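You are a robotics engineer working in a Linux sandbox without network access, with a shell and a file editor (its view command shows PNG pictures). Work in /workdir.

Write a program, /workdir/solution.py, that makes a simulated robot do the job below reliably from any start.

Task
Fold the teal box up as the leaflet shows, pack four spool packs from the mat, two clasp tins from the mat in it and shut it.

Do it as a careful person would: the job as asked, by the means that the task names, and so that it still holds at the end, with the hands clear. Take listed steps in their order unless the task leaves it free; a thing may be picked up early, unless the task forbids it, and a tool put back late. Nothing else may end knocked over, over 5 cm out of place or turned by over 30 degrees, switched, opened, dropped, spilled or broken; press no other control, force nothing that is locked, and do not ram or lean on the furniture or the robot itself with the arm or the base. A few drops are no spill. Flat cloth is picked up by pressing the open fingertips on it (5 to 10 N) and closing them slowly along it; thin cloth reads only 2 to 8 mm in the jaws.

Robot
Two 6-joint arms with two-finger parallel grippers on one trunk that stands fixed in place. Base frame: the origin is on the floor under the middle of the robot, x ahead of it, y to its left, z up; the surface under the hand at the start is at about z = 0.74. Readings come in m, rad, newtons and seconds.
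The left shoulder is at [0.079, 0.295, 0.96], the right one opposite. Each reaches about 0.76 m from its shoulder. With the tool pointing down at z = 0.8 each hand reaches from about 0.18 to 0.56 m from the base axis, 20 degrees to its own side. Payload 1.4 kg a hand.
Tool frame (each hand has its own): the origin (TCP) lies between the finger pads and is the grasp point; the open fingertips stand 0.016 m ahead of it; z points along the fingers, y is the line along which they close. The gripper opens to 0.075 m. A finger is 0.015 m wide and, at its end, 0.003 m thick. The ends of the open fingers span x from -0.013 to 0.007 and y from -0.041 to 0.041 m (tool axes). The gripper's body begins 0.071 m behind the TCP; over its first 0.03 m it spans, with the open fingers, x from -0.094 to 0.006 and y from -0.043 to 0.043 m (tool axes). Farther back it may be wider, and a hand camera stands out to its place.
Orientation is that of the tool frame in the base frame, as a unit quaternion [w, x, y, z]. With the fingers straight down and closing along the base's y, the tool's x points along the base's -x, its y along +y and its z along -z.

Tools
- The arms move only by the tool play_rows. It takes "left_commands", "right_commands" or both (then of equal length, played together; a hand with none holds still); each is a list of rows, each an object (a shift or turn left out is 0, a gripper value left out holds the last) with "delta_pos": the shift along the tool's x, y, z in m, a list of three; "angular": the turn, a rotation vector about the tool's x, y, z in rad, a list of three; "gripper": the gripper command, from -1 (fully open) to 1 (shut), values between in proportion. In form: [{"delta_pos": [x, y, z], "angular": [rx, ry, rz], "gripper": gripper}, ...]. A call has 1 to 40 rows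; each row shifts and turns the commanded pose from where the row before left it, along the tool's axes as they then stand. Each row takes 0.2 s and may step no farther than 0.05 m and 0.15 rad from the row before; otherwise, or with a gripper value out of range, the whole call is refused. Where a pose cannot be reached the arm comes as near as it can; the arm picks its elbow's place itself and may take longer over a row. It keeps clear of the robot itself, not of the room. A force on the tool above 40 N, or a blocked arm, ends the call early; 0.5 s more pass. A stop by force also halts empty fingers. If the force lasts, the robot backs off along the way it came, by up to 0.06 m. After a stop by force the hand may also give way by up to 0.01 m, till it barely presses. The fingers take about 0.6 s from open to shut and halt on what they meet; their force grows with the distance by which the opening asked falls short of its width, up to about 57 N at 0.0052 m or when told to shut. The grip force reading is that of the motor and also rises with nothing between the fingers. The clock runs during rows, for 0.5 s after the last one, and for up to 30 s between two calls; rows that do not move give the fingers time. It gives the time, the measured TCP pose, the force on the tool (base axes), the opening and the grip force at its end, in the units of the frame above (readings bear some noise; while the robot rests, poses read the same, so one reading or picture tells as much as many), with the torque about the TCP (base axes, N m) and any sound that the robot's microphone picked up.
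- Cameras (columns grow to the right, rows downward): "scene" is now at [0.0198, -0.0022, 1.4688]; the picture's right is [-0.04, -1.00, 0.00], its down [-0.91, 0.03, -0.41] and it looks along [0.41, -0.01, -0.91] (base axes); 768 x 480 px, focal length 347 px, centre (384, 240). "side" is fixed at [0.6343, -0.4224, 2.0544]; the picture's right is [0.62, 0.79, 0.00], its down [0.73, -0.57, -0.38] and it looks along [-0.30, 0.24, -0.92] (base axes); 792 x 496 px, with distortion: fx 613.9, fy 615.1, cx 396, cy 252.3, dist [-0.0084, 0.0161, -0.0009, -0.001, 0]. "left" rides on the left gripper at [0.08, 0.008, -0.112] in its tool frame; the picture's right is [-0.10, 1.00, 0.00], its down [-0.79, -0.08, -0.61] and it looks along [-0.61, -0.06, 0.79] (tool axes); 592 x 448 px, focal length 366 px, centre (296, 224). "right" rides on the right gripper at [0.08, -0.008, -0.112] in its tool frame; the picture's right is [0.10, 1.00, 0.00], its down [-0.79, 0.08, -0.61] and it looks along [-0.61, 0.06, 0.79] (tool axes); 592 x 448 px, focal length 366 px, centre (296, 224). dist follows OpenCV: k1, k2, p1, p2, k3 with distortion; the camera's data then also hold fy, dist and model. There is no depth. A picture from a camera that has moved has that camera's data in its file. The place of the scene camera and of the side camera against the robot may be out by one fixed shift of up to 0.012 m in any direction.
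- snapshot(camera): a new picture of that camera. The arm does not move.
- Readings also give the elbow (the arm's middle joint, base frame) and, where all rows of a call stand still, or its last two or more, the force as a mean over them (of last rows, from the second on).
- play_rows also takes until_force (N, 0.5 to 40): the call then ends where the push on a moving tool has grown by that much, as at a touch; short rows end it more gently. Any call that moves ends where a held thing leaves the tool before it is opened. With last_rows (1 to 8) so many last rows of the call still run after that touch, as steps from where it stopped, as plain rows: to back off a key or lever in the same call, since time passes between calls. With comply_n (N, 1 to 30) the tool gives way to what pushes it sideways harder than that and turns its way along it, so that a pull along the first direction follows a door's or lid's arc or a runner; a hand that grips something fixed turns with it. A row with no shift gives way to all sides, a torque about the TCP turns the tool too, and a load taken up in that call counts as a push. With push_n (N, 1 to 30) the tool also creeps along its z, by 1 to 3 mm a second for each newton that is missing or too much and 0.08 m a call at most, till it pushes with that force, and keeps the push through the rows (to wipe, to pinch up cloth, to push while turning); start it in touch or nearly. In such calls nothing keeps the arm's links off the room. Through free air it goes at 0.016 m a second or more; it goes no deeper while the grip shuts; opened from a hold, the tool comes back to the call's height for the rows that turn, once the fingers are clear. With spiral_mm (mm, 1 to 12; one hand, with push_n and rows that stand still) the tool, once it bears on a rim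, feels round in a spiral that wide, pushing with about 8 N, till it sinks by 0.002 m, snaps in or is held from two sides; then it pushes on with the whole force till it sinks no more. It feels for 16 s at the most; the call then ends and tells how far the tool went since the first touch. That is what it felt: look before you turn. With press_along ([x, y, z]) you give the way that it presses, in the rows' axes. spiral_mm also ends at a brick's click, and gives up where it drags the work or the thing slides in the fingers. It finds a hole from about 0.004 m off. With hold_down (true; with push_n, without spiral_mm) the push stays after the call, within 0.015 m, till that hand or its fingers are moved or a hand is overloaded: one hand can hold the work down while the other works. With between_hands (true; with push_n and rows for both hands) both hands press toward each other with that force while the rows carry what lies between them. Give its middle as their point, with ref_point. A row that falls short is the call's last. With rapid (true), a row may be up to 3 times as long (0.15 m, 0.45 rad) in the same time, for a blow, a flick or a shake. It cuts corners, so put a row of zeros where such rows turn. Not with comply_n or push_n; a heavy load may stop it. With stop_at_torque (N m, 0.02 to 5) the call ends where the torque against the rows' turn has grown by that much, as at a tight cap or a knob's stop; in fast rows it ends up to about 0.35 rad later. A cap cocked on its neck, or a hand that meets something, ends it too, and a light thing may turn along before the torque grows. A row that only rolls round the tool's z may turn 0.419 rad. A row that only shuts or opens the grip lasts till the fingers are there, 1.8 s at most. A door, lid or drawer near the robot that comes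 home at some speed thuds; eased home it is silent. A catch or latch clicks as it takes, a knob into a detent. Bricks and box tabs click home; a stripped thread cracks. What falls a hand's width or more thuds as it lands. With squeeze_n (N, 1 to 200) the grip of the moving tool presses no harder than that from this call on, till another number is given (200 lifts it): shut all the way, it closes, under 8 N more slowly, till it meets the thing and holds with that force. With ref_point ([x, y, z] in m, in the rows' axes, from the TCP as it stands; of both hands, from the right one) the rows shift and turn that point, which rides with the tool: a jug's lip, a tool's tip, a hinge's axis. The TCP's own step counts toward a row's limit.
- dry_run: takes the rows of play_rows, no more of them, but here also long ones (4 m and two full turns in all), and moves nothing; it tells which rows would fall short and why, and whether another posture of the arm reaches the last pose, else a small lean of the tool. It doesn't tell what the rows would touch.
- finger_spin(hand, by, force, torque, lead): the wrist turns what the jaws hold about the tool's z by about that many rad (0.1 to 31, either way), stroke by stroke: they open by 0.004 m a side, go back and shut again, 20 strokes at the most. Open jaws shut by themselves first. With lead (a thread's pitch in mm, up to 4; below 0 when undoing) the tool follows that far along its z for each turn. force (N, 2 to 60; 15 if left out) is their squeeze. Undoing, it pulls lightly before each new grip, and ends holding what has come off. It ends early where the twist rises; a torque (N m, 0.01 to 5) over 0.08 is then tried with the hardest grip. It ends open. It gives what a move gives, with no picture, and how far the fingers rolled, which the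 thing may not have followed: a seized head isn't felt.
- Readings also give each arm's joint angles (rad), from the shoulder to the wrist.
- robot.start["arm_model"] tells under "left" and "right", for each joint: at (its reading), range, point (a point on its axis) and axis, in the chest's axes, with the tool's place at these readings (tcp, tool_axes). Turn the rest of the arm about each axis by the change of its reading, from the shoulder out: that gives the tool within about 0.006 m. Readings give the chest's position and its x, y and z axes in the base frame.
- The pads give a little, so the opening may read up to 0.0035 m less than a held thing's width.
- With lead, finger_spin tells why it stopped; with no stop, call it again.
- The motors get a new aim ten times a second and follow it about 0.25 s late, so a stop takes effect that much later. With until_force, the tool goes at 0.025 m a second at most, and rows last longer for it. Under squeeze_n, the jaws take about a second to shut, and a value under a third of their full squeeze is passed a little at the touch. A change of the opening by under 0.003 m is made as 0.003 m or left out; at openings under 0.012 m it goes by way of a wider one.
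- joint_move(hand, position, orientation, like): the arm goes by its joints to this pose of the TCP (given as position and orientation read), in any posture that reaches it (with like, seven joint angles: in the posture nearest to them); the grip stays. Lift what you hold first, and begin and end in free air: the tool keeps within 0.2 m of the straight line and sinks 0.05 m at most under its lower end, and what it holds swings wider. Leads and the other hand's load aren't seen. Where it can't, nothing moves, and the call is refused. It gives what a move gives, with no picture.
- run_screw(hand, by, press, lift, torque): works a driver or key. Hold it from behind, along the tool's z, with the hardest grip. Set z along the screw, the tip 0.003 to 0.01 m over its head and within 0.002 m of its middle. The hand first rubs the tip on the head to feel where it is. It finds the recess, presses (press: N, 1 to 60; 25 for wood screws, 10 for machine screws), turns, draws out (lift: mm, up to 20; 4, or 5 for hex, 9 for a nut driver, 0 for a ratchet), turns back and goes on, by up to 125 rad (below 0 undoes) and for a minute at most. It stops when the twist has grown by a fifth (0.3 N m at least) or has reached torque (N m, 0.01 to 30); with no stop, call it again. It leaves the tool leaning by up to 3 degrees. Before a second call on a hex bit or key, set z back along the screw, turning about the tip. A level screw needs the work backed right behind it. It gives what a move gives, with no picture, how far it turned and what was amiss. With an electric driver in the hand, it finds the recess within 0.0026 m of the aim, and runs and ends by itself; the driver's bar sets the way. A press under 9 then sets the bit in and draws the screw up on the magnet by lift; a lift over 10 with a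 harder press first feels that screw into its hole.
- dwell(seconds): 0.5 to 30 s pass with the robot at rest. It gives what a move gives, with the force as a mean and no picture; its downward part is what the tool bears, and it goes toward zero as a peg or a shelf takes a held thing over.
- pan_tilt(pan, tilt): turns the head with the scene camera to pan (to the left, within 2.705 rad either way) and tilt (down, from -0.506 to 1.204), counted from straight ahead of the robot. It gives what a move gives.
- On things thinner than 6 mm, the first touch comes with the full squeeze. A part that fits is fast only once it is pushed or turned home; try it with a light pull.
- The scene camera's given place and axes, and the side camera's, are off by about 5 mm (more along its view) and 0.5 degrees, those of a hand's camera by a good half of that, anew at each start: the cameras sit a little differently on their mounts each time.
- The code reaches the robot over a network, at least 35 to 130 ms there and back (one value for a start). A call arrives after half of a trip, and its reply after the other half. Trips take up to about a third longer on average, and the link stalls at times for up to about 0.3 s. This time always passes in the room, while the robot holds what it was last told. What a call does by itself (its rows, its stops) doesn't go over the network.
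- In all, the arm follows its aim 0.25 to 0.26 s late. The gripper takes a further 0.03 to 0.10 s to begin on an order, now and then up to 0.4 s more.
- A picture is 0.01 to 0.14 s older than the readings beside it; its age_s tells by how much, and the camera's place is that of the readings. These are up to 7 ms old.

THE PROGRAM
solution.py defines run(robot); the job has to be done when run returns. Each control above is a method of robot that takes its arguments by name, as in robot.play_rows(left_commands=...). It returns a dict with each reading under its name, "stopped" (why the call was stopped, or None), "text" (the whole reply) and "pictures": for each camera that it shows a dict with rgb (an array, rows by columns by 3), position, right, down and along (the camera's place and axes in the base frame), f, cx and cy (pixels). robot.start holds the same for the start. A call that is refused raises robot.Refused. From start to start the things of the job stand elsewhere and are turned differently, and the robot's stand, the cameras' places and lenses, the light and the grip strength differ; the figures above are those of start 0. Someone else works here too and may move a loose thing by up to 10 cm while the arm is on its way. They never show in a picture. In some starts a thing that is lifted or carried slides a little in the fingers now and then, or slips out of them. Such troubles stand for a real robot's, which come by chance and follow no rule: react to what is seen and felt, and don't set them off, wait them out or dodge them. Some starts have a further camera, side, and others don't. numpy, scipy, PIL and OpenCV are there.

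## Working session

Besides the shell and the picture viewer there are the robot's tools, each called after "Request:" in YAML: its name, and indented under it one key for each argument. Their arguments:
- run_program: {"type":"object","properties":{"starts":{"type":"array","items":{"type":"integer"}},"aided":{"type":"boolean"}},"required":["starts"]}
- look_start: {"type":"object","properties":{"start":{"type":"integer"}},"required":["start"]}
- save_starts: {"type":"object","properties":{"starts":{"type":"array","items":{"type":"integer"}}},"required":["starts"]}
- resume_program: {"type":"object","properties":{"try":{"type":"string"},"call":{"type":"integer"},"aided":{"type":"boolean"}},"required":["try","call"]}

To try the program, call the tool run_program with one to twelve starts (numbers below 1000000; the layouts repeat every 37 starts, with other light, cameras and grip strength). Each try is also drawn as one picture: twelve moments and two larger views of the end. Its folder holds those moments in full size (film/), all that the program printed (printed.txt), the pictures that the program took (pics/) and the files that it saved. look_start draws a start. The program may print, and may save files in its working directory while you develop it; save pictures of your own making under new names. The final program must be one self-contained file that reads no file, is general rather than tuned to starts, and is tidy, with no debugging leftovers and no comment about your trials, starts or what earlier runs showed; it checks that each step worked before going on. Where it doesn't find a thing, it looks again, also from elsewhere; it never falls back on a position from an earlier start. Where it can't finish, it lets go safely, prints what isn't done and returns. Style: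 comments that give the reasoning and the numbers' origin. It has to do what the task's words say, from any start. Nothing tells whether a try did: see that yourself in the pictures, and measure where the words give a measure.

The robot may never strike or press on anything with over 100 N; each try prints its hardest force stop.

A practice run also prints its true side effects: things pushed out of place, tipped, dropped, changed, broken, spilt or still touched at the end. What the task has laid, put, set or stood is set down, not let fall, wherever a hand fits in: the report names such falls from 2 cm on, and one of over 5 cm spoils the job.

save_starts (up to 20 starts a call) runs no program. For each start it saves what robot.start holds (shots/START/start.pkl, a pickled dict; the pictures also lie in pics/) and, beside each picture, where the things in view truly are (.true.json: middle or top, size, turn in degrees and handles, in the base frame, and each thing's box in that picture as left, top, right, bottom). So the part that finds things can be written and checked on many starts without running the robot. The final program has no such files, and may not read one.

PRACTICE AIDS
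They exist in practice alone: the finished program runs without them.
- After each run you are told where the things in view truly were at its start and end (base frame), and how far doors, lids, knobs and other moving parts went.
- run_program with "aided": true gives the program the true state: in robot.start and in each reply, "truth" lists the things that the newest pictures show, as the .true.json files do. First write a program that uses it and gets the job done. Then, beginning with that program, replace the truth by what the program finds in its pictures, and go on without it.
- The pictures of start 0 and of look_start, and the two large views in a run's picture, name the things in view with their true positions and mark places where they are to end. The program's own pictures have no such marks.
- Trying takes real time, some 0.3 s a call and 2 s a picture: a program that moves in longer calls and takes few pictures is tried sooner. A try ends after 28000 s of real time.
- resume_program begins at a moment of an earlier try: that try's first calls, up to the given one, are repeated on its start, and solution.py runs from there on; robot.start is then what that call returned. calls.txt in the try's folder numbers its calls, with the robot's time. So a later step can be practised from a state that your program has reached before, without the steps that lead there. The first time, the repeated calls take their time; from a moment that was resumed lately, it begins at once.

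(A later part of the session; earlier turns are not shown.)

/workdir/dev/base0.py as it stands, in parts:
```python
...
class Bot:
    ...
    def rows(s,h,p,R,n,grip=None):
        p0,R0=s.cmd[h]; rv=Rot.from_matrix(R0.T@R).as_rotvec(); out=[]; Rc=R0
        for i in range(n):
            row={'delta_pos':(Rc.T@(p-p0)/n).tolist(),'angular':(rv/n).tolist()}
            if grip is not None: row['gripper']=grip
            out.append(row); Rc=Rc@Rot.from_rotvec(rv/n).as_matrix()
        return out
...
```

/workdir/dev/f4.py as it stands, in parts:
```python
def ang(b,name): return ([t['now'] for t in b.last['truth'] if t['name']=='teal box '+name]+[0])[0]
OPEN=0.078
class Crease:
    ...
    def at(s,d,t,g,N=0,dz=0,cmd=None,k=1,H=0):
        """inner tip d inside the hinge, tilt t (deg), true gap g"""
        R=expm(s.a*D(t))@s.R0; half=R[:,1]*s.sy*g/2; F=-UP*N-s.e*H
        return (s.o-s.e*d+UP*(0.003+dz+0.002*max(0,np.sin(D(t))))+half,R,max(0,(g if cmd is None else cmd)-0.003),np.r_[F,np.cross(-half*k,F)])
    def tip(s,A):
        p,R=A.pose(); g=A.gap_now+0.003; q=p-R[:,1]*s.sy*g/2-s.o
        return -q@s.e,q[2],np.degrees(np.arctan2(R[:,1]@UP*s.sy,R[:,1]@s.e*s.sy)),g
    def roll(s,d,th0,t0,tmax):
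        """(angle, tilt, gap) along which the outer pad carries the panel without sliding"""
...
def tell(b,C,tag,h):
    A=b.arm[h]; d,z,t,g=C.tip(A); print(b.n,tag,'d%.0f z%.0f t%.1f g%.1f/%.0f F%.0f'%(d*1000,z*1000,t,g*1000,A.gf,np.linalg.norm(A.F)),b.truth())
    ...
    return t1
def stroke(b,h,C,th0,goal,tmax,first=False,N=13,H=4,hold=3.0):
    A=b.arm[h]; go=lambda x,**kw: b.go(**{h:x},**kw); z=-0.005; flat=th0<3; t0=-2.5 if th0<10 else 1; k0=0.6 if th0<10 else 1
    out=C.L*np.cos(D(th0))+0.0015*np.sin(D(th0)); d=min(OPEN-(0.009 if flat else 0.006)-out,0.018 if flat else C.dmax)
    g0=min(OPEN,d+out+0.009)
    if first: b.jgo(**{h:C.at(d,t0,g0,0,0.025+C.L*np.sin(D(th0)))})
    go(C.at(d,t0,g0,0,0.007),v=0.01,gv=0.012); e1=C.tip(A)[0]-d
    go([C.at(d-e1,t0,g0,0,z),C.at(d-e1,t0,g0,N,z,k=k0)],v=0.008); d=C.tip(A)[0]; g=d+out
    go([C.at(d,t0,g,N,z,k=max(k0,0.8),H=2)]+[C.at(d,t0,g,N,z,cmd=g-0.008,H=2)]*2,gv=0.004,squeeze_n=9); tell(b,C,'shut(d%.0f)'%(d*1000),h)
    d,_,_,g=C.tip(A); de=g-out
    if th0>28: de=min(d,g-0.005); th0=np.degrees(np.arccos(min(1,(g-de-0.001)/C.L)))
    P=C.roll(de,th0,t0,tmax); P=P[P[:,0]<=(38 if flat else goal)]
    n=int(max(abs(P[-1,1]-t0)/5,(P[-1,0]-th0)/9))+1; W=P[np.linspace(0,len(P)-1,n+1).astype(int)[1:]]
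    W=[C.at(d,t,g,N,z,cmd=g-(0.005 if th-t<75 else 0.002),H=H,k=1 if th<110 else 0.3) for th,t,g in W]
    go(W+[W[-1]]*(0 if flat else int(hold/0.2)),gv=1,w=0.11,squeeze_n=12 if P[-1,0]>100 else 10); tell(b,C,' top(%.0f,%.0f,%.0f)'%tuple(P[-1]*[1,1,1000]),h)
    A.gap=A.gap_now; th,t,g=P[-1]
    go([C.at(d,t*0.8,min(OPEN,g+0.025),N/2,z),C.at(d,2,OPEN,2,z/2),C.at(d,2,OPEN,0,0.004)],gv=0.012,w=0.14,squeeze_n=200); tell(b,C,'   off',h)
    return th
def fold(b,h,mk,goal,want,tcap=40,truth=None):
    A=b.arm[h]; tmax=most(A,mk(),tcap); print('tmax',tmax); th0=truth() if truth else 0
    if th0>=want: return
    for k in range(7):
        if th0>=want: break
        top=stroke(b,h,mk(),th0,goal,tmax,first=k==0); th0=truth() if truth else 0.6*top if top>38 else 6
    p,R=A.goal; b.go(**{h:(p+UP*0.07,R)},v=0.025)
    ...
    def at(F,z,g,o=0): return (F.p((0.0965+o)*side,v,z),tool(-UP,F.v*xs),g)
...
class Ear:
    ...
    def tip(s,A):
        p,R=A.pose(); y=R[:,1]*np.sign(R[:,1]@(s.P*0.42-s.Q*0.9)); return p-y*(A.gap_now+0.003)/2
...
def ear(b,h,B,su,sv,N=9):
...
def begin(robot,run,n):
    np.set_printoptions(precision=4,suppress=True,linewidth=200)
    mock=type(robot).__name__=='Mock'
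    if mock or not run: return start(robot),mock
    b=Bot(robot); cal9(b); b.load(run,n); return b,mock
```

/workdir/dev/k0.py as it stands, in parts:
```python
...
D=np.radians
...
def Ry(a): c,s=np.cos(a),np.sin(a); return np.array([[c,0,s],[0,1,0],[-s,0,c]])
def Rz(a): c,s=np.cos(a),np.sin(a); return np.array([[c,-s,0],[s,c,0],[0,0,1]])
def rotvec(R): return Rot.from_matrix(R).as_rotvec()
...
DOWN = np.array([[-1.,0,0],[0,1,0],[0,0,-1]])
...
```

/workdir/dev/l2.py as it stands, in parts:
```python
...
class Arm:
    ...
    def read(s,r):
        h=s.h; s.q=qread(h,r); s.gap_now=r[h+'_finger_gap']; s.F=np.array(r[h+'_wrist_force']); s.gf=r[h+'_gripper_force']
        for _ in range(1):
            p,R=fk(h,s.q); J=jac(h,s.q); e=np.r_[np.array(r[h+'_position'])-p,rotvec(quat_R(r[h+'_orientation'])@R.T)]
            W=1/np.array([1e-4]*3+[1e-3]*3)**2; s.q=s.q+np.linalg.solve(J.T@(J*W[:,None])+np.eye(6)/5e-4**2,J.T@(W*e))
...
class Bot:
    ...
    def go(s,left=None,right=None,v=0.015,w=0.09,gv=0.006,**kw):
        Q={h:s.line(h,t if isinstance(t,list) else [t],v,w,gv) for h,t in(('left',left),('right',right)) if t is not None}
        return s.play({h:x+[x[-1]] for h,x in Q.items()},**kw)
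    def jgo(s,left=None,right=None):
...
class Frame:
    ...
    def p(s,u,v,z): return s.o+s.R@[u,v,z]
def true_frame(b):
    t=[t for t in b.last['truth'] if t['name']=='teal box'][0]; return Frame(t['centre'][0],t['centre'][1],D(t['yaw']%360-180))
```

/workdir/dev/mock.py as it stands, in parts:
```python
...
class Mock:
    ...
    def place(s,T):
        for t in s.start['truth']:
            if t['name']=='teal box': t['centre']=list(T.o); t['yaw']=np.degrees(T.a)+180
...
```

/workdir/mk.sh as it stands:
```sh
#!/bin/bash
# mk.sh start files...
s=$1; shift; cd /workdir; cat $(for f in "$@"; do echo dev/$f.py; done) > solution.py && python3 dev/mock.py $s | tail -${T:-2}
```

```bash
cd /workdir; head -50 runs/042_start9/printed.txt | cut -c1-110; grep -a -A2 '! 103' runs/042_start9/printed.txt | cut -c1-400 | head -3
```

```text
tmax 30
29 shut(d25) d25 z4 t0.1 g60.0/2 F14 [389 -143 7] rs=50
30  top(123,30,22) d24 z4 t30.4 g20.4/1 F18 [394 -143 7] rs=120
31    off d21 z8 t3.0 g78.0/0 F4 [391 -143 7] rs=66
34 shut(d47) d47 z3 t0.2 g61.3/0 F19 [391 -143 7] rs=74
35  top(136,30,35) d43 z4 t30.8 g34.0/2 F19 [391 -143 7] rs=135
36    off d45 z9 t2.8 g78.0/0 F7 [389 -143 7] rs=77
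41 carried e [ 3 -5  1] g44.7/0 F [ 0 -1 -4] [365 -149 1] rs=77
tmax 40
48 shut(d18) d12 z3 t-1.0 g68.8/9 F14 [367 -149 0] ls=2
49  top(38,27,66) d19 z4 t26.0 g62.2/0 F11 [359 -151 0] rs=76
50    off d14 z8 t2.0 g77.8/0 F3 [367 -151 0] 
53 shut(d19) d15 z3 t-1.4 g71.6/12 F14 [369 -151 0] rs=76
54  top(37,25,68) d20 z4 t23.8 g62.4/0 F11 [362 -150 0] rs=76
55    off d16 z8 t1.9 g78.0/0 F4 [368 -150 0] rs=76
58 shut(d17) d14 z3 t-1.4 g71.0/7 F15 [370 -149 0] ls=2 rs=76
59  top(37,25,68) d17 z4 t24.1 g62.4/0 F11 [362 -149 0] rs=76
60    off d13 z8 t2.2 g78.0/0 F4 [366 -148 0] rs=76
63 shut(d19) d15 z3 t-1.6 g71.2/7 F14 [368 -148 0] ls=2 rs=76
64  top(37,25,68) d18 z4 t23.8 g64.4/0 F12 [358 -147 0] ls=2 rs=76
65    off d14 z11 t2.0 g78.0/0 F6 [363 -146 0] ls=2 rs=76
68 shut(d14) d12 z3 t-1.6 g68.8/9 F16 [365 -145 0] ls=2 rs=76
69  top(38,26,66) d16 z4 t24.5 g60.0/0 F12 [357 -144 -1] ls=3 rs=76
70    off d10 z11 t2.2 g78.0/0 F5 [364 -143 0] ls=3 rs=76
73 shut(d18) d15 z3 t-1.4 g70.8/5 F15 [366 -143 0] ls=3 rs=76
74  top(38,24,68) d15 z4 t23.6 g61.3/0 F12 [358 -142 -1] ls=3 rs=75
75    off d14 z9 t2.2 g78.0/0 F4 [361 -142 0] ls=3 rs=75
78 shut(d19) d16 z3 t-1.6 g71.2/11 F15 [362 -142 0] ls=5 rs=75
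79  top(58,39,64) d21 z4 t38.6 g59.3/0 F8 [355 -140 -1] ls=2 rs=75
80    off d15 z10 t2.6 g78.0/0 F3 [371 -138 -1] ls=2
ear 1 -1 1 0.8552013974848949
84 pinned [1. 2. 1.] e [-2  2  5] g75.0/0 F [-5 -1 14] [375 -136 0] ls=2 rs=75
85 swept [ 7. -9.  2.] e [ 3 -9  6] g27.3/0 F [-6 -5 14] [378 -140 -1] ls=2 rs=75
86 held [  6. -12.   2.] e [ 3 -8  6] g0.0/20 F [-4 -3 14] [378 -143 -1] ls=2 rs=75
87 off e [-1 -5 -3] g47.5/0 F [-2  0 -4] [379 -138 -1] ls=3 rs=75
ear 1 1 -1 0.2999901372062834
90 pinned [-1.  1.  2.] e [-3  1  6] g72.4/0 F [-5  0 15] [379 -138 -1] ls=3 rs=75
91 swept [ 6. 12.  3.] e [ 4 13  8] g27.1/0 F [4 5 9] [380 -136 -1] ls=3 rs=75
92 held [ 5. 14.  3.] e [ 4 11  7] g0.0/20 F [4 3 8] [380 -134 -1] ls=3 rs=75
93 off e [-2  0 -6] g46.9/0 F [ 0 -1 -4] [382 -139 -1] ls=3 rs=75
ear -1 1 -1 0.821603161449807
96 pinned [0. 1. 2.] e [-4  1  7] g72.6/0 F [-8 -4 21] [384 -139 -1] rs=75
97 swept [8. 3. 3.] e [3 3 7] g26.8/1 F [-5 -5 17] [384 -141 -5] rfe=94 rs=85
98 held [8. 4. 3.] e [5 9 8] g20.9/7 F [ 1  6 12] [384 -141 -5] rfe=122 rs=82
99 off e [ 0 -1 -1] g47.3/0 F [ 0  0 -3] [384 -143 -5] rfe=69 rs=74
ear -1 -1 1 0.40709865181639837
102 pinned [-4. -5.  2.] e [ -7 -11   8] g72.8/0 F [-6 -5 23] [384 -143 -5] rfe=69 rs=74
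   ! 103 [('right hand out of reach, approached as far as the arm can', "row 8 (row 8: the arm woul
Traceback (most recent call last):
Traceback (most recent call last):
```

View /workdir/runs/042_start9/film.png

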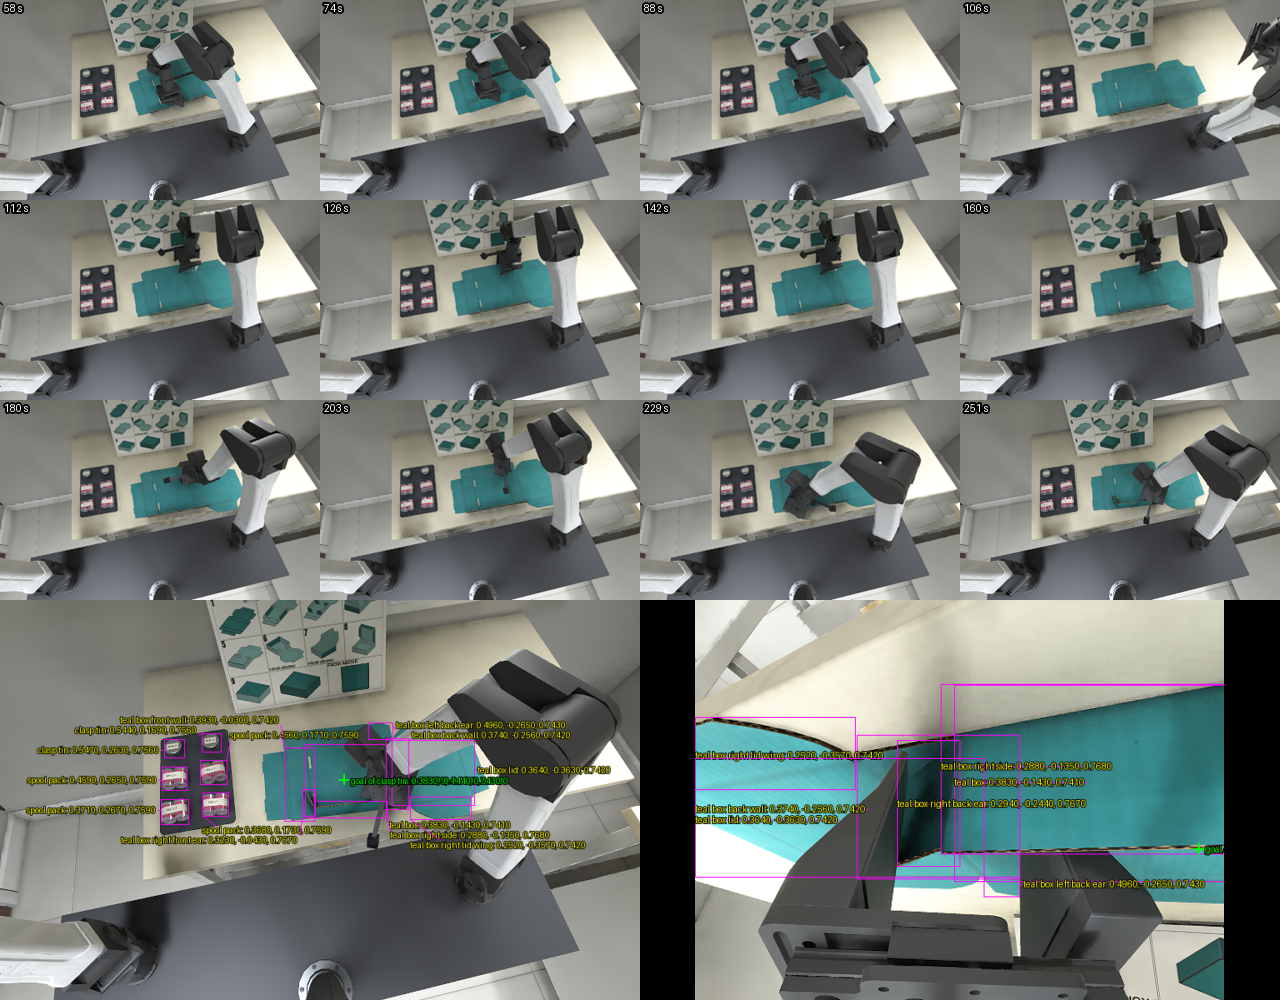

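```bash
cd /workdir; ls runs/042_start9/state4*.pkl; cat > dev/e23.py <<'E'
def run(robot):
    b,mock=begin(robot,'042',44); h='right'; A=b.R; go=lambda x,**kw: b.go(**{h:x},**kw)
    def far(): B=true_frame(b); return Crease(B.p(0.0965,-0.05,0),B.u,B.v,0.053)
    if mock: b.r.r.place(Frame(0.36,-0.15,0))
    z=-0.005; t0=-2.5; out=0.053
    for k,(N,S,H,top) in enumerate(((13,10,4,14),(18,10,2,40))):
        C=far(); d=0.016; g0=OPEN
        if k==0: b.jgo(**{h:C.at(d,t0,g0,0,0.025)})
        go(C.at(d,t0,g0,0,0.007),v=0.01,gv=0.012); e1=C.tip(A)[0]-d
        go([C.at(d-e1,t0,g0,0,z),C.at(d-e1,t0,g0,N,z,k=0.4)],v=0.008); d=C.tip(A)[0]; g=d+out; tell(b,C,'down',h)
        go([C.at(d,t0,g,N,z,k=0.5,H=2)]+[C.at(d,t0,g,N,z,k=0.5,cmd=g-0.010,H=2)]*2,gv=0.004,squeeze_n=S); tell(b,C,'shut',h)
        d,_,_,g=C.tip(A); P=C.roll(g-out,0,t0,40)
        for th,t,g in P[2:top+1:4]:
            go(C.at(d,t,g,N,z,cmd=g-0.005,H=H),gv=1,w=0.11); tell(b,C,' (%.0f,%.0f,%.0f)'%(th,t,g*1000),h)
        A.gap=A.gap_now; go([C.at(d,t*0.8,OPEN,N/2,z),C.at(d,2,OPEN,2,z/2),C.at(d,2,OPEN,0,0.006)],gv=0.012,w=0.14,squeeze_n=200); tell(b,C,'   off',h)
E
./mk.sh 9 k0 l2 f4 e23
```

```text
runs/042_start9/state40.pkl
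runs/042_start9/state41.pkl
runs/042_start9/state42.pkl
runs/042_start9/state44.pkl
runs/042_start9/state45.pkl
runs/042_start9/state46.pkl
runs/042_start9/state47.pkl
runs/042_start9/state48.pkl
runs/042_start9/state49.pkl
27    off d10 z9 t2.0 g78.0/0 F1 [360 -150 0] 
calls 25
```

Request:
resume_program:
  try: "042_start9"
  call: 44
  aided: true

```text
start 9: the program ran to its end; ended at 163 s after 23 calls; force stops 0; side effects: none; picture: runs/043_start9/film.png
truly, at the start (base frame, m): teal box middle [0.397, -0.143, 0.741], turned -173.0 degrees; spool pack middle [0.456, 0.171, 0.759], turned -85.0 degrees; teal box inside top [0.397, -0.145, 0.743], turned -173.0 degrees; spool pack middle [0.368, 0.173, 0.759], turned -96.0 degrees; spool pack middle [0.371, 0.267, 0.759], turned -87.0 degrees; spool pack middle [0.459, 0.265, 0.759], turned -93.0 degrees; clasp tin middle [0.544, 0.169, 0.756], turned -91.0 degrees; clasp tin middle [0.547, 0.263, 0.756], turned -91.0 degrees; teal box right front ear middle [0.262, -0.046, 0.741], turned to -0.0 degrees (shut 90.0, open 0.0); teal box wall top middle [0.38, -0.001, 0.741], turned to -0.0 degrees (shut 90.0, open 0.0); teal box front wall middle [0.384, -0.03, 0.741], turned to -0.0 degrees (shut 90.0, open 0.0); teal box inner wall middle [0.377, 0.028, 0.741], turned to -0.0 degrees (shut 90.0, open 0.0); teal box right side middle [0.275, -0.157, 0.741], turned to 0.0 degrees (shut 90.0, open 0.0); mat middle [0.457, 0.218, 0.742], turned -91.0 degrees; teal box right back ear middle [0.288, -0.269, 0.741], turned to 0.0 degrees (shut 90.0, open 0.0); teal box left front ear middle [0.506, -0.017, 0.741], turned to -0.0 degrees (shut 90.0, open 0.0)
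truly, at the end (base frame, m): teal box middle [0.364, -0.149, 0.741], turned -180.0 degrees; spool pack middle [0.456, 0.171, 0.759], turned -85.0 degrees; teal box inside top [0.364, -0.151, 0.743], turned -180.0 degrees; spool pack middle [0.368, 0.173, 0.759], turned -96.0 degrees; spool pack middle [0.371, 0.267, 0.759], turned -87.0 degrees; spool pack middle [0.459, 0.265, 0.759], turned -93.0 degrees; clasp tin middle [0.544, 0.169, 0.756], turned -91.0 degrees; clasp tin middle [0.547, 0.263, 0.756], turned -91.0 degrees; teal box left side middle [0.487, -0.149, 0.743], turned to 2.4 degrees (shut 90.0, open 0.0); teal box left back ear middle [0.488, -0.262, 0.743], turned to 0.2 degrees (shut 90.0, open 0.0); teal box back wall middle [0.365, -0.263, 0.742], turned to 0.1 degrees (shut 90.0, open 0.0); teal box left front ear middle [0.487, -0.037, 0.743], turned to 0.3 degrees (shut 90.0, open 0.0); teal box left lid wing middle [0.477, -0.374, 0.742], turned to 0.0 degrees (shut 90.0, open 0.0); teal box front wall middle [0.364, -0.036, 0.742], turned to 0.4 degrees (shut 90.0, open 0.0); teal box lid middle [0.365, -0.371, 0.742], turned to -0.1 degrees (shut 90.0, open 0.0); teal box right side middle [0.261, -0.15, 0.767], turned to 76.2 degrees (shut 90.0, open 0.0)
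truly, parts that move: teal box right front ear turns from 90 (shut) to 0 (open) degrees: -0 at the start, -1 to -0 on the way, -1 at the end; teal box wall top turns from 90 (shut) to 0 (open) degrees: -0 at the start, -0 to -0 on the way, -0 at the end; teal box front wall turns from 90 (shut) to 0 (open) degrees: -0 at the start, -0 to 0.4 on the way, 0.4 at the end; teal box inner wall turns from 90 (shut) to 0 (open) degrees: -0 at the start, -0 to -0 on the way, -0 at the end; teal box right side turns from 90 (shut) to 0 (open) degrees: 0 at the start, 0 to 134.7 on the way, 76.2 at the end; teal box right back ear turns from 90 (shut) to 0 (open) degrees: 0 at the start, -0.9 to 0.1 on the way, -0.9 at the end; teal box left front ear turns from 90 (shut) to 0 (open) degrees: -0 at the start, -0 to 0.3 on the way, 0.3 at the end; teal box back wall turns from 90 (shut) to 0 (open) degrees: 0 at the start, 0 to 0.2 on the way, 0.1 at the end
47 down d15 z3 t-2.6 g77.6/0 F21 [365 -149 1] 
48 shut d11 z3 t-1.2 g67.9/8 F14 [368 -149 0] 
49  (2,-1,68) d12 z4 t-0.9 g67.9/7 F15 [368 -149 0] 
50  (6,2,68) d13 z3 t2.1 g67.9/7 F16 [368 -149 0] ls=5
51  (10,5,68) d10 z3 t5.5 g63.3/0 F15 [366 -149 0] 
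52  (14,8,67) d9 z3 t8.8 g63.3/0 F14 [366 -149 0] 
53    off d10 z12 t1.7 g77.8/0 F3 [365 -149 0] 
55 down d20 z4 t-2.9 g77.1/0 F25 [365 -149 0] rs=76
56 shut d20 z3 t-2.4 g73.0/6 F19 [366 -149 0] rs=76
57  (2,-1,73) d17 z3 t-0.4 g70.8/10 F18 [366 -149 0] ls=3 rs=76
58  (6,2,73) d18 z3 t2.4 g70.5/9 F19 [366 -149 0] ls=7 rs=76
59  (10,5,73) d17 z3 t5.3 g70.5/9 F18 [366 -149 0] ls=11 rs=76
60  (14,8,72) d16 z3 t8.5 g70.1/7 F17 [366 -149 0] ls=15 rs=76
61  (18,11,72) d13 z3 t12.1 g65.5/0 F16 [364 -149 0] ls=2 rs=76
62  (22,14,72) d12 z3 t15.1 g65.5/0 F15 [364 -149 0] ls=2 rs=76
63  (26,16,71) d12 z4 t17.7 g65.5/0 F14 [364 -149 0] ls=2 rs=76
64  (30,19,71) d12 z3 t21.0 g65.5/0 F11 [364 -149 0] ls=2 rs=76
65  (34,22,70) d12 z4 t24.1 g65.3/0 F10 [364 -149 0] ls=2 rs=76
66  (38,25,69) d12 z4 t27.2 g65.3/0 F10 [364 -149 0] ls=2 rs=76
67    off d16 z12 t2.6 g77.6/0 F3 [364 -149 0] ls=2 rs=76
```

```bash
cd /workdir; cat > dev/e23.py <<'E'
def lift(b,h,C,N,S,H,mode,steps=(10,18,26,38),w=0.11,k=0.3):
    A=b.arm[h]; go=lambda x,**kw: b.go(**{h:x},**kw); z=-0.005; t0=-2.5; out=C.L; d=0.016; g0=min(OPEN,d+out+0.009); print('--',N,S,H,mode)
    b.jgo(**{h:C.at(d,t0,g0,0,0.03)})
    go(C.at(d,t0,g0,0,0.007),v=0.01,gv=0.012); e1=C.tip(A)[0]-d
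    go([C.at(d-e1,t0,g0,0,z),C.at(d-e1,t0,g0,N,z,k=k)],v=0.008); d=C.tip(A)[0]; g=d+out
    go([C.at(d,t0,g,N,z,k=k,H=2)]+[C.at(d,t0,g,N,z,k=k,cmd=g-0.010,H=3)]*2,gv=0.004,squeeze_n=10); tell(b,C,'shut',h)
    d,_,_,g=C.tip(A); P=C.roll(g-out,0,t0,40); cmd=g-(0.02 if mode=='F' else 0.005)
    for i in steps:
        th,t,g=P[min(i,len(P)-1)]
        go(C.at(d,t,g,N,z,cmd=cmd,H=H),gv=1,w=w,squeeze_n=S); tell(b,C,' (%.0f,%.0f,%.0f)'%(th,t,g*1000),h)
    A.gap=A.gap_now; go([C.at(d,t*0.8,OPEN,N/2,z),C.at(d,2,OPEN,2,z/2),C.at(d,2,OPEN,0,0.006),C.at(d,2,OPEN,0,0.04)],gv=0.012,w=0.14,squeeze_n=200)
def creases(b):
    def far(): B=true_frame(b); return Crease(B.p(0.0965,-0.05,0),B.u,B.v,0.053)
    def fw(): B=true_frame(b); return Crease(B.p(0.092,-0.235,0),B.u,B.v,0.0447)
    def flap(): B=true_frame(b); return Crease(B.p(0,-0.303,0),-B.v,-B.u,0.0443)
    return far,fw,flap
def run(robot):
    b,mock=begin(robot,'042',44); h='right'
    if mock: b.r.r.place(Frame(0.36,-0.15,0))
    far,fw,flap=creases(b)
    lift(b,h,far(),16,6,4,'F'); lift(b,h,fw(),16,10,8,'F'); lift(b,h,flap(),16,10,8,'P')
E
./mk.sh 9 k0 l2 f4 e23
```

```text
30  (38,30,49) d12 z-0 t30.1 g45.9/0 F1 [360 -150 0] 
calls 29
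```

Request:
resume_program:
  try: "042_start9"
  call: 44
  aided: true

```text
start 9: the program ran to its end; ended at 161 s after 27 calls; force stops 0; side effects: none; picture: runs/044_start9/film.png
truly, at the start (base frame, m): teal box middle [0.397, -0.143, 0.741], turned -173.0 degrees; spool pack middle [0.456, 0.171, 0.759], turned -85.0 degrees; teal box inside top [0.397, -0.145, 0.743], turned -173.0 degrees; spool pack middle [0.368, 0.173, 0.759], turned -96.0 degrees; spool pack middle [0.371, 0.267, 0.759], turned -87.0 degrees; spool pack middle [0.459, 0.265, 0.759], turned -93.0 degrees; clasp tin middle [0.544, 0.169, 0.756], turned -91.0 degrees; clasp tin middle [0.547, 0.263, 0.756], turned -91.0 degrees; teal box right front ear middle [0.262, -0.046, 0.741], turned to -0.0 degrees (shut 90.0, open 0.0); teal box wall top middle [0.38, -0.001, 0.741], turned to -0.0 degrees (shut 90.0, open 0.0); teal box front wall middle [0.384, -0.03, 0.741], turned to -0.0 degrees (shut 90.0, open 0.0); teal box inner wall middle [0.377, 0.028, 0.741], turned to -0.0 degrees (shut 90.0, open 0.0); teal box right side middle [0.275, -0.157, 0.741], turned to 0.0 degrees (shut 90.0, open 0.0); mat middle [0.457, 0.218, 0.742], turned -91.0 degrees; teal box right back ear middle [0.288, -0.269, 0.741], turned to 0.0 degrees (shut 90.0, open 0.0); teal box left front ear middle [0.506, -0.017, 0.741], turned to -0.0 degrees (shut 90.0, open 0.0)
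truly, at the end (base frame, m): teal box middle [0.362, -0.142, 0.742], turned -179.0 degrees; spool pack middle [0.456, 0.171, 0.759], turned -85.0 degrees; teal box inside top [0.362, -0.144, 0.743], turned -179.0 degrees; spool pack middle [0.368, 0.173, 0.759], turned -96.0 degrees; spool pack middle [0.371, 0.267, 0.759], turned -87.0 degrees; spool pack middle [0.459, 0.265, 0.759], turned -93.0 degrees; clasp tin middle [0.544, 0.169, 0.756], turned -91.0 degrees; clasp tin middle [0.547, 0.263, 0.756], turned -91.0 degrees; teal box lid flap middle [0.365, -0.467, 0.745], turned to 9.6 degrees (shut 90.0, open 0.0); teal box lid middle [0.364, -0.364, 0.741], turned to 0.0 degrees (shut 90.0, open 0.0); teal box right lid wing middle [0.252, -0.368, 0.742], turned to 0.4 degrees (shut 90.0, open 0.0); teal box left lid wing middle [0.477, -0.366, 0.742], turned to 1.2 degrees (shut 90.0, open 0.0); teal box back wall middle [0.363, -0.256, 0.742], turned to -0.0 degrees (shut 90.0, open 0.0); teal box right back ear middle [0.26, -0.256, 0.767], turned to -0.9 degrees (shut 90.0, open 0.0); teal box left back ear middle [0.486, -0.254, 0.742], turned to 0.2 degrees (shut 90.0, open 0.0); teal box right side middle [0.259, -0.144, 0.767], turned to 75.9 degrees (shut 90.0, open 0.0)
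truly, parts that move: teal box right front ear turns from 90 (shut) to 0 (open) degrees: -0 at the start, -0 to -0 on the way, -0 at the end; teal box wall top turns from 90 (shut) to 0 (open) degrees: -0 at the start, -0 to -0 on the way, -0 at the end; teal box front wall turns from 90 (shut) to 0 (open) degrees: -0 at the start, -0 to 0.2 on the way, 0.1 at the end; teal box inner wall turns from 90 (shut) to 0 (open) degrees: -0 at the start, -0 to -0 on the way, -0 at the end; teal box right side turns from 90 (shut) to 0 (open) degrees: 0 at the start, 0 to 76.6 on the way, 75.9 at the end; teal box right back ear turns from 90 (shut) to 0 (open) degrees: 0 at the start, -0.9 to 0 on the way, -0.9 at the end; teal box left front ear turns from 90 (shut) to 0 (open) degrees: -0 at the start, -0 to 0.2 on the way, 0.2 at the end; teal box lid flap turns from 90 (shut) to 0 (open) degrees: 0 at the start, 0 to 30.4 on the way, 9.6 at the end
-- 16 6 4 F
48 shut d15 z3 t-1.6 g68.3/9 F17 [367 -149 0] 
49  (10,5,68) d15 z3 t5.5 g67.9/7 F15 [365 -149 0] ls=10
50  (18,11,68) d15 z3 t10.7 g53.6/0 F13 [363 -150 0] rs=76
51  (26,18,67) d14 z3 t16.7 g47.0/0 F11 [364 -151 0] rs=76
52  (38,27,65) d13 z4 t26.8 g47.0/0 F8 [364 -151 0] rs=76
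-- 16 10 8 F
57 shut d18 z3 t-1.6 g63.5/9 F19 [367 -151 0] 
58  (10,4,63) d25 z3 t1.3 g42.8/0 F14 [361 -149 -1] 
59  (18,10,63) d24 z4 t7.0 g42.8/0 F12 [361 -149 -1] 
60  (26,16,62) d23 z3 t13.1 g42.8/0 F12 [361 -149 -1] 
61  (38,24,60) d22 z4 t22.4 g42.6/0 F11 [361 -149 -1] 
-- 16 10 8 P
66 shut d12 z3 t-2.4 g59.5/14 F22 [363 -151 0] rs=76
67  (10,5,59) d23 z4 t1.9 g56.7/14 F18 [362 -137 1] lf=6 rs=76
68  (18,11,59) d28 z3 t6.6 g56.5/12 F19 [361 -133 1] lf=11 rs=76
69  (26,17,58) d28 z3 t12.4 g56.0/10 F20 [361 -133 1] lf=18 rs=76
70  (38,26,57) d27 z4 t22.2 g54.9/5 F18 [361 -133 1] lf=30 rs=76
```

```bash
cd /workdir
cat > dev/e23.py <<'E'
def lift(b,h,C,N,S,H,mode,steps=(12,20,28,38),w=0.11,k=0.2):
    A=b.arm[h]; go=lambda x,**kw: b.go(**{h:x},**kw); z=-0.004; t0=-3; out=C.L; d=0.019; g0=min(OPEN,d+out+0.006); print('--',N,S,H,mode)
    b.jgo(**{h:C.at(d,t0,g0,0,0.03)})
    go(C.at(d,t0,g0,0,0.008),v=0.01,gv=0.012); e1=C.tip(A)[0]-d
    go([C.at(d-e1,t0,g0,0,z),C.at(d-e1,t0,g0,N,z,k=k)],v=0.008); d=C.tip(A)[0]; g=d+out; tell(b,C,'down',h)
    go([C.at(d,t0,g0,N,z,k=k,cmd=2*g-g0-0.006)]*3,gv=0.005,squeeze_n=10); tell(b,C,'shut',h)
    d,_,_,g=C.tip(A); P=C.roll(g-out,0,-2.5,40); cmd=g-(0.02 if mode=='F' else 0.005)
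    for i in steps:
        th,t,g=P[min(i,len(P)-1)]
        go(C.at(d,t,g,N,z,cmd=cmd,H=H),gv=1,w=w,squeeze_n=S); tell(b,C,' (%.0f,%.0f,%.0f)'%(th,t,g*1000),h)
    A.gap=A.gap_now; go([C.at(d,t*0.8,OPEN,N/2,z),C.at(d,2,OPEN,2,z/2),C.at(d,2,OPEN,0,0.006),C.at(d,2,OPEN,0,0.04)],gv=0.012,w=0.14,squeeze_n=200)
def creases(b):
    def far(l=0): B=true_frame(b); return Crease(B.p(0.0965,-0.05,0),B.u,B.v,0.053,l)
    def fw(l=0): B=true_frame(b); return Crease(B.p(0.092,-0.235,0),B.u,B.v,0.0447,l)
    def flap(l=0): B=true_frame(b); return Crease(B.p(0,-0.303,0),-B.v,-B.u,0.0443,l)
    return far,fw,flap
def run(robot):
    b,mock=begin(robot,'042',44); h='right'
    if mock: b.r.r.place(Frame(0.36,-0.15,0))
    far,fw,flap=creases(b)
    lift(b,h,far(0),16,7,4,'P'); lift(b,h,fw(20),16,7,4,'P'); lift(b,h,flap(-28),16,7,4,'P')
E
./mk.sh 9 k0 l2 f4 e23
```

```text
30  (38,29,51) d11 z1 t28.8 g48.3/0 F1 [360 -150 0] 
calls 29
```

Request:
resume_program:
  try: "042_start9"
  call: 44
  aided: true

```text
start 9: the program ran to its end; ended at 165 s after 27 calls; force stops 0; side effects: none; picture: runs/045_start9/film.png
truly, at the start (base frame, m): teal box middle [0.397, -0.143, 0.741], turned -173.0 degrees; spool pack middle [0.456, 0.171, 0.759], turned -85.0 degrees; teal box inside top [0.397, -0.145, 0.743], turned -173.0 degrees; spool pack middle [0.368, 0.173, 0.759], turned -96.0 degrees; spool pack middle [0.371, 0.267, 0.759], turned -87.0 degrees; spool pack middle [0.459, 0.265, 0.759], turned -93.0 degrees; clasp tin middle [0.544, 0.169, 0.756], turned -91.0 degrees; clasp tin middle [0.547, 0.263, 0.756], turned -91.0 degrees; teal box right front ear middle [0.262, -0.046, 0.741], turned to -0.0 degrees (shut 90.0, open 0.0); teal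 box wall top middle [0.38, -0.001, 0.741], turned to -0.0 degrees (shut 90.0, open 0.0); teal box front wall middle [0.384, -0.03, 0.741], turned to -0.0 degrees (shut 90.0, open 0.0); teal box inner wall middle [0.377, 0.028, 0.741], turned to -0.0 degrees (shut 90.0, open 0.0); teal box right side middle [0.275, -0.157, 0.741], turned to 0.0 degrees (shut 90.0, open 0.0); mat middle [0.457, 0.218, 0.742], turned -91.0 degrees; teal box right back ear middle [0.288, -0.269, 0.741], turned to 0.0 degrees (shut 90.0, open 0.0); teal box left front ear middle [0.506, -0.017, 0.741], turned to -0.0 degrees (shut 90.0, open 0.0)
truly, at the end (base frame, m): teal box middle [0.371, -0.154, 0.741], turned -179.0 degrees; spool pack middle [0.456, 0.171, 0.759], turned -85.0 degrees; teal box inside top [0.371, -0.156, 0.743], turned -179.0 degrees; spool pack middle [0.368, 0.173, 0.759], turned -96.0 degrees; spool pack middle [0.371, 0.267, 0.759], turned -87.0 degrees; spool pack middle [0.459, 0.265, 0.759], turned -93.0 degrees; clasp tin middle [0.544, 0.169, 0.756], turned -91.0 degrees; clasp tin middle [0.547, 0.263, 0.756], turned -91.0 degrees; teal box lid flap middle [0.378, -0.478, 0.742], turned to 0.2 degrees (shut 90.0, open 0.0); teal box lid middle [0.376, -0.375, 0.741], turned to -0.0 degrees (shut 90.0, open 0.0); teal box right lid wing middle [0.263, -0.381, 0.742], turned to 0.2 degrees (shut 90.0, open 0.0); teal box left lid wing middle [0.488, -0.376, 0.742], turned to 0.2 degrees (shut 90.0, open 0.0); teal box back wall middle [0.374, -0.267, 0.741], turned to -0.0 degrees (shut 90.0, open 0.0); teal box right back ear middle [0.27, -0.268, 0.767], turned to -0.9 degrees (shut 90.0, open 0.0); teal box left back ear middle [0.496, -0.264, 0.742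], turned to 0.2 degrees (shut 90.0, open 0.0); teal box right side middle [0.269, -0.156, 0.767], turned to 76.2 degrees (shut 90.0, open 0.0)
truly, parts that move: teal box right front ear turns from 90 (shut) to 0 (open) degrees: -0 at the start, -0 to -0 on the way, -0 at the end; teal box wall top turns from 90 (shut) to 0 (open) degrees: -0 at the start, -0 to -0 on the way, -0 at the end; teal box front wall turns from 90 (shut) to 0 (open) degrees: -0 at the start, -0 to 0.2 on the way, 0.1 at the end; teal box inner wall turns from 90 (shut) to 0 (open) degrees: -0 at the start, -0 to -0 on the way, -0 at the end; teal box right side turns from 90 (shut) to 0 (open) degrees: 0 at the start, 0 to 76.6 on the way, 76.2 at the end; teal box right back ear turns from 90 (shut) to 0 (open) degrees: 0 at the start, -0.9 to 0 on the way, -0.9 at the end; teal box left front ear turns from 90 (shut) to 0 (open) degrees: -0 at the start, -0 to 0.2 on the way, 0.2 at the end; teal box lid flap turns from 90 (shut) to 0 (open) degrees: 0 at the start, 0 to 11.3 on the way, 0.2 at the end
-- 16 7 4 P
47 down d21 z4 t-3.3 g77.1/0 F22 [365 -149 1] 
48 shut d14 z3 t-2.0 g70.1/10 F17 [367 -149 0] 
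49  (12,7,70) d16 z3 t6.6 g69.7/8 F15 [366 -149 0] ls=12
50  (20,13,69) d16 z3 t12.4 g64.6/0 F14 [364 -150 0] rs=76
51  (28,19,68) d16 z4 t18.5 g64.6/0 F11 [364 -150 0] rs=76
52  (38,27,67) d15 z4 t26.6 g64.4/0 F9 [364 -150 0] rs=76
-- 16 7 4 P
56 down d19 z5 t-2.8 g70.1/0 F20 [369 -150 0] 
57 shut d18 z6 t-2.6 g64.6/9 F19 [369 -150 0] 
58  (12,6,64) d16 z6 t5.9 g63.9/7 F18 [369 -150 0] llw=12
59  (20,11,64) d16 z6 t11.7 g58.7/0 F16 [369 -150 0] 
60  (28,17,63) d16 z6 t17.1 g58.4/0 F16 [369 -150 0] 
61  (38,24,61) d15 z6 t24.4 g58.4/0 F15 [369 -150 0] 
-- 16 7 4 P
65 down d21 z3 t-3.1 g68.6/0 F29 [371 -150 1] rs=76
66 shut d17 z3 t-3.0 g62.0/8 F27 [371 -154 1] rs=76
67  (12,6,62) d15 z6 t5.9 g61.5/5 F17 [371 -154 1] lf=11 rs=76
68  (20,12,61) d14 z6 t11.9 g55.4/0 F13 [371 -154 1] rs=76
69  (28,17,60) d14 z6 t17.7 g55.4/0 F15 [371 -154 1] rs=76
70  (38,25,59) d14 z6 t25.6 g57.3/0 F17 [371 -154 1] rs=76
```

```bash
cd /workdir; python3 - <<'E'
s=open('dev/f4.py').read()
a=s.index('def stroke'); b=s.index('def fold')
s=s[:a]+'''def stroke(b,h,C,th0,goal,tmax,first=False,hold=3.0):
    A=b.arm[h]; go=lambda x,**kw: b.go(**{h:x},**kw); z=-0.004; flat=th0<4.5; low=th0<10
    t0,k0,N,H,S=(-3,0.2,16,8,13) if flat else (-3,0.2,14,5,11) if low else (1,1,13,4,10)
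    out=C.L*np.cos(D(th0))+0.0015*np.sin(D(th0)); d=min(OPEN-0.006-out,0.02 if flat else C.dmax); g0=min(OPEN,d+out+0.007)
    if first: b.jgo(**{h:C.at(d,t0,g0,0,0.025+C.L*np.sin(D(th0)))})
    go(C.at(d,t0,g0,0,0.008),v=0.01,gv=0.012); e1=C.tip(A)[0]-d
    go([C.at(d-e1,t0,g0,0,z),C.at(d-e1,t0,g0,N,z,k=k0)],v=0.008); d=C.tip(A)[0]; g=d+out
    if low: go([C.at(d,t0,g0,N,z,k=k0,cmd=min(2*g-g0,g)-0.006)]*3,gv=0.005,squeeze_n=10)
    else: go([C.at(d,t0,g,N,z,H=2)]+[C.at(d,t0,g,N,z,cmd=g-0.008,H=2)]*2,gv=0.004,squeeze_n=9)
    tell(b,C,'shut(d%.0f)'%(d*1000),h); d,_,_,g=C.tip(A); de=g-out
    if th0>28: de=min(d,g-0.005); th0=np.degrees(np.arccos(min(1,(g-de-0.001)/C.L)))
    P=C.roll(de,th0,max(t0,-2.5),tmax); P=P[P[:,0]<=(36 if flat else goal)]
    n=int(max(abs(P[-1,1]-t0)/(3.5 if flat else 5),(P[-1,0]-th0)/9))+1; W=P[np.linspace(0,len(P)-1,n+1).astype(int)[1:]]
    W=[C.at(d,t,g,N+2*low,z,cmd=g-(0.007 if flat else 0.005 if th-t<75 else 0.002),H=H,k=1 if th<110 else 0.3) for th,t,g in W]
    go(W+[W[-1]]*int((1.5 if flat else hold)/0.2),gv=1,w=0.11,squeeze_n=12 if P[-1,0]>100 else S); tell(b,C,' top(%.0f,%.0f,%.0f)'%tuple(P[-1]*[1,1,1000]),h)
    A.gap=A.gap_now; th,t,g=P[-1]; d=C.tip(A)[0]
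    go([C.at(d,t*0.8,min(OPEN,g+0.025),N/3,z),C.at(d,t*0.5,OPEN,0,0.003),C.at(d,2,OPEN,0,0.006)],gv=0.012,w=0.14,squeeze_n=200); tell(b,C,'   off',h)
    return th
'''+s[b:]
open('dev/f4.py','w').write(s)
E
cat > dev/e23.py <<'E'
def probe(b,h,R,y,z=0.75):
    A=b.arm[h]; p0,R0=A.cmd; rows=[]
    for x in [0.4]+list(np.arange(0.34,0.10,-0.01)):
        p=np.array([x,y,z+0.016]); rows.append({'delta_pos':(R0.T@(p-p0)).tolist(),'angular':rotvec(R0.T@R).tolist()}); p0,R0=p,R
    r=b.r.r.dry_run(**{h+'_commands':rows}); return r['text']
def run(robot):
    b,mock=begin(robot,'042',44); h='right'
    if mock: b.r.r.place(Frame(0.36,-0.15,0))
    T=lambda n:None if mock else lambda:ang(b,n)
    def far(l=0): B=true_frame(b); return Crease(B.p(0.0965,-0.05,0),B.u,B.v,0.053,l)
    fold(b,'right',far,136,70,truth=T('left side'))
    for su,sv in((1,-1),(1,1)): ear(b,'right',true_frame(b),su,sv)
    if not mock:
        for y in(-0.45,-0.3,-0.15,0):
            for nm,R in(('nat',DOWN),('roll',Rz(D(80))@DOWN),('lean',DOWN@Ry(D(-22)))): print('P',y,nm,probe(b,h,R,y)[:330].replace('\n',' '))
E
./mk.sh 9 k0 l2 f4 e23
```

```text
33 off e [-1  1  0] g47.0/0 F [0 0 0] [360 -150 0] 
calls 31
```

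Request:
resume_program:
  try: "042_start9"
  call: 44
  aided: true

```text
start 9: the program ran to its end; ended at 242 s after 61 calls; force stops 0; side effects: none; picture: runs/046_start9/film.png
truly, at the start (base frame, m): teal box middle [0.397, -0.143, 0.741], turned -173.0 degrees; spool pack middle [0.456, 0.171, 0.759], turned -85.0 degrees; teal box inside top [0.397, -0.145, 0.743], turned -173.0 degrees; spool pack middle [0.368, 0.173, 0.759], turned -96.0 degrees; spool pack middle [0.371, 0.267, 0.759], turned -87.0 degrees; spool pack middle [0.459, 0.265, 0.759], turned -93.0 degrees; clasp tin middle [0.544, 0.169, 0.756], turned -91.0 degrees; clasp tin middle [0.547, 0.263, 0.756], turned -91.0 degrees; teal box right front ear middle [0.262, -0.046, 0.741], turned to -0.0 degrees (shut 90.0, open 0.0); teal box wall top middle [0.38, -0.001, 0.741], turned to -0.0 degrees (shut 90.0, open 0.0); teal box front wall middle [0.384, -0.03, 0.741], turned to -0.0 degrees (shut 90.0, open 0.0); teal box inner wall middle [0.377, 0.028, 0.741], turned to -0.0 degrees (shut 90.0, open 0.0); teal box right side middle [0.275, -0.157, 0.741], turned to 0.0 degrees (shut 90.0, open 0.0); mat middle [0.457, 0.218, 0.742], turned -91.0 degrees; teal box right back ear middle [0.288, -0.269, 0.741], turned to 0.0 degrees (shut 90.0, open 0.0); teal box left front ear middle [0.506, -0.017, 0.741], turned to -0.0 degrees (shut 90.0, open 0.0)
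truly, at the end (base frame, m): teal box middle [0.292, -0.145, 0.741], turned 178.0 degrees; spool pack middle [0.456, 0.171, 0.759], turned -85.0 degrees; teal box inside top [0.292, -0.147, 0.743], turned 178.0 degrees; spool pack middle [0.368, 0.173, 0.759], turned -96.0 degrees; spool pack middle [0.371, 0.267, 0.759], turned -87.0 degrees; spool pack middle [0.459, 0.265, 0.759], turned -93.0 degrees; clasp tin middle [0.544, 0.169, 0.756], turned -91.0 degrees; clasp tin middle [0.547, 0.263, 0.756], turned -91.0 degrees; teal box front wall middle [0.295, -0.032, 0.742], turned to 0.2 degrees (shut 90.0, open 0.0); teal box left front ear middle [0.418, -0.037, 0.742], turned to 0.3 degrees (shut 90.0, open 0.0); teal box wall top middle [0.296, -0.002, 0.742], turned to -0.0 degrees (shut 90.0, open 0.0); teal box left side middle [0.415, -0.149, 0.742], turned to 0.3 degrees (shut 90.0, open 0.0); teal box inner wall middle [0.297, 0.027, 0.742], turned to -0.0 degrees (shut 90.0, open 0.0); teal box right front ear middle [0.191, -0.03, 0.767], turned to -0.9 degrees (shut 90.0, open 0.0); teal box right side middle [0.188, -0.142, 0.767], turned to 75.2 degrees (shut 90.0, open 0.0); teal box back wall middle [0.288, -0.258, 0.741], turned to 0.0 degrees (shut 90.0, open 0.0)
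truly, parts that move: teal box right front ear turns from 90 (shut) to 0 (open) degrees: -0 at the start, -0.9 to -0 on the way, -0.9 at the end; teal box wall top turns from 90 (shut) to 0 (open) degrees: -0 at the start, -0 to -0 on the way, -0 at the end; teal box front wall turns from 90 (shut) to 0 (open) degrees: -0 at the start, -0 to 0.3 on the way, 0.2 at the end; teal box inner wall turns from 90 (shut) to 0 (open) degrees: -0 at the start, -0 to -0 on the way, -0 at the end; teal box right side turns from 90 (shut) to 0 (open) degrees: 0 at the start, 0 to 76.6 on the way, 75.2 at the end; teal box right back ear turns from 90 (shut) to 0 (open) degrees: 0 at the start, -0.9 to 0 on the way, -0.9 at the end; teal box left front ear turns from 90 (shut) to 0 (open) degrees: -0 at the start, -0 to 0.3 on the way, 0.3 at the end; teal box lid flap turns from 90 (shut) to 0 (open) degrees: 0 at the start, 0 to 0 on the way, 0 at the end
he arm would meet the robot's body; short by 0.012 m and 0.0 rad; no clear posture reaches the last pose from here)
P -0.45 roll right hand would fall short: row 16, 17, 18, 19, 20, 21, 22, 23, 24, 25 (row 16: the arm would meet the robot's body; short by 0.012 m and 0.0 rad; no clear posture reaches the last pose from here)
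P -0.45 lean right hand would fall short: row 17, 18, 19, 20, 21, 22, 23, 24, 25 (row 17: the arm would meet the robot's body; short by 0.012 m and 0.0 rad; no clear posture reaches the last pose from here)
P -0.3 nat right hand would fall short: row 16, 17, 18, 19, 20, 21, 22, 23, 24, 25 (row 16: the arm would meet the robot's body; short by 0.007 m and 0.0 rad; no clear posture reaches the last pose from here)
P -0.3 roll right hand would fall short: row 15, 16, 17, 18, 19, 20, 21, 22, 23, 24, 25 (row 15: the arm would meet the robot's body; short by 0.003 m and 0.0 rad; no clear posture reaches the last pose from here)
P -0.3 lean right hand would fall short: row 6, 7, 8, 9, 10, 11, 12, 13, 14, 15, 16, 17, 18, 19, 20, 21, 22, 23, 24, 25 (row 6: the arm would meet the robot's body; short by 0.006 m and 0.0 rad; no clear posture reaches the last pose from here)
P -0.15 nat right hand would fall short: row 20, 21, 22, 23, 24, 25 (row 20: the arm would meet the robot's body; short by 0.012 m and 0.0 rad; no clear posture reaches the last pose from here)
P -0.15 roll right hand would fall short: row 15, 16, 17, 18, 19, 20, 21, 22, 23, 24, 25 (row 15: the arm would meet the robot's body; short by 0.003 m and 0.0 rad; no clear posture reaches the last pose from here)
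P -0.15 lean right hand would fall short: row 6, 7, 8, 9, 10, 11, 12, 13, 14, 15, 16, 17, 18, 19, 20, 21, 22, 23, 24, 25 (row 6: the arm would meet the robot's body; short by 0.006 m and 0.0 rad; no clear posture reaches the last pose from here)
P 0 nat right hand would fall short: row 20, 21, 22, 23, 24, 25 (row 20: the arm would meet the robot's body; short by 0.012 m and 0.0 rad; no clear posture reaches the last pose from here)
P 0 roll right hand would fall short: row 15, 16, 17, 18, 19, 20, 21, 22, 23, 24, 25 (row 15: the arm would meet the robot's body; short by 0.003 m and 0.0 rad; no clear posture reaches the last pose from here)
P 0 lean right hand would fall short: row 6, 7, 8, 9, 10, 11, 12, 13, 14, 15, 16, 17, 18, 19, 20, 21, 22, 23, 24, 25 (row 6: the arm would meet the robot's body; short by 0.006 m and 0.0 rad; no clear posture reaches the last pose from here)
```

```bash
cd /workdir; head -24 runs/046_start9/printed.txt | cut -c1-110; grep -a 'P -0.45 nat' runs/046_start9/printed.txt | cut -c1-120
```

```text
tmax 40
48 shut(d17) d9 z3 t-2.2 g65.7/13 F17 [368 -149 0] 
49  top(36,27,63) d16 z4 t24.8 g54.9/0 F9 [355 -152 0] rs=76
50    off d16 z11 t2.1 g77.8/0 F11 [355 -152 0] 
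53 shut(d20) d15 z3 t-2.6 g72.1/11 F20 [358 -152 0] rs=76
54  top(36,23,69) d25 z3 t21.5 g62.2/0 F12 [341 -152 0] rs=76
55    off d25 z10 t2.2 g78.0/0 F10 [341 -152 0] rs=76
58 shut(d22) d15 z3 t-2.3 g71.6/11 F17 [343 -151 0] rs=76
59  top(35,24,69) d26 z4 t21.3 g62.2/0 F12 [326 -151 0] rs=76
60    off d26 z10 t2.3 g78.0/0 F9 [326 -151 0] rs=76
63 shut(d21) d14 z3 t-2.6 g70.1/7 F19 [328 -150 0] rs=76
64  top(35,24,67) d21 z3 t22.8 g59.3/0 F12 [314 -150 -1] rs=76
65    off d20 z10 t2.4 g77.8/0 F9 [314 -150 -1] 
68 shut(d20) d15 z3 t-2.4 g72.3/12 F18 [317 -150 -1] rs=76
69  top(35,23,69) d23 z4 t21.6 g62.4/0 F13 [301 -149 -1] rs=76
70    off d22 z9 t2.1 g78.0/0 F9 [301 -149 -1] rs=76
73 shut(d21) d15 z3 t-2.6 g70.5/9 F19 [302 -149 -1] rs=75
74  top(35,24,68) d21 z4 t23.0 g61.3/0 F13 [289 -148 -1] rs=75
75    off d21 z9 t2.1 g77.8/0 F9 [289 -148 -1] rs=75
78 shut(d21) d14 z3 t-2.6 g70.3/9 F20 [290 -147 -1] rs=75
79  top(35,24,67) d19 z4 t23.1 g61.3/0 F11 [280 -147 -1] rs=75
80    off d17 z9 t2.5 g77.6/0 F8 [280 -147 -1] rs=75
ear 1 -1 1 0.7038913652660903
84 pinned [0. 1. 2.] e [-4  1  5] g74.6/0 F [-6 -1 19] [283 -145 -1] rs=75
P -0.45 nat right hand would fall short: row 20, 21, 22, 23, 24, 25 (row 20: the arm would meet the robot's body; short 
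```

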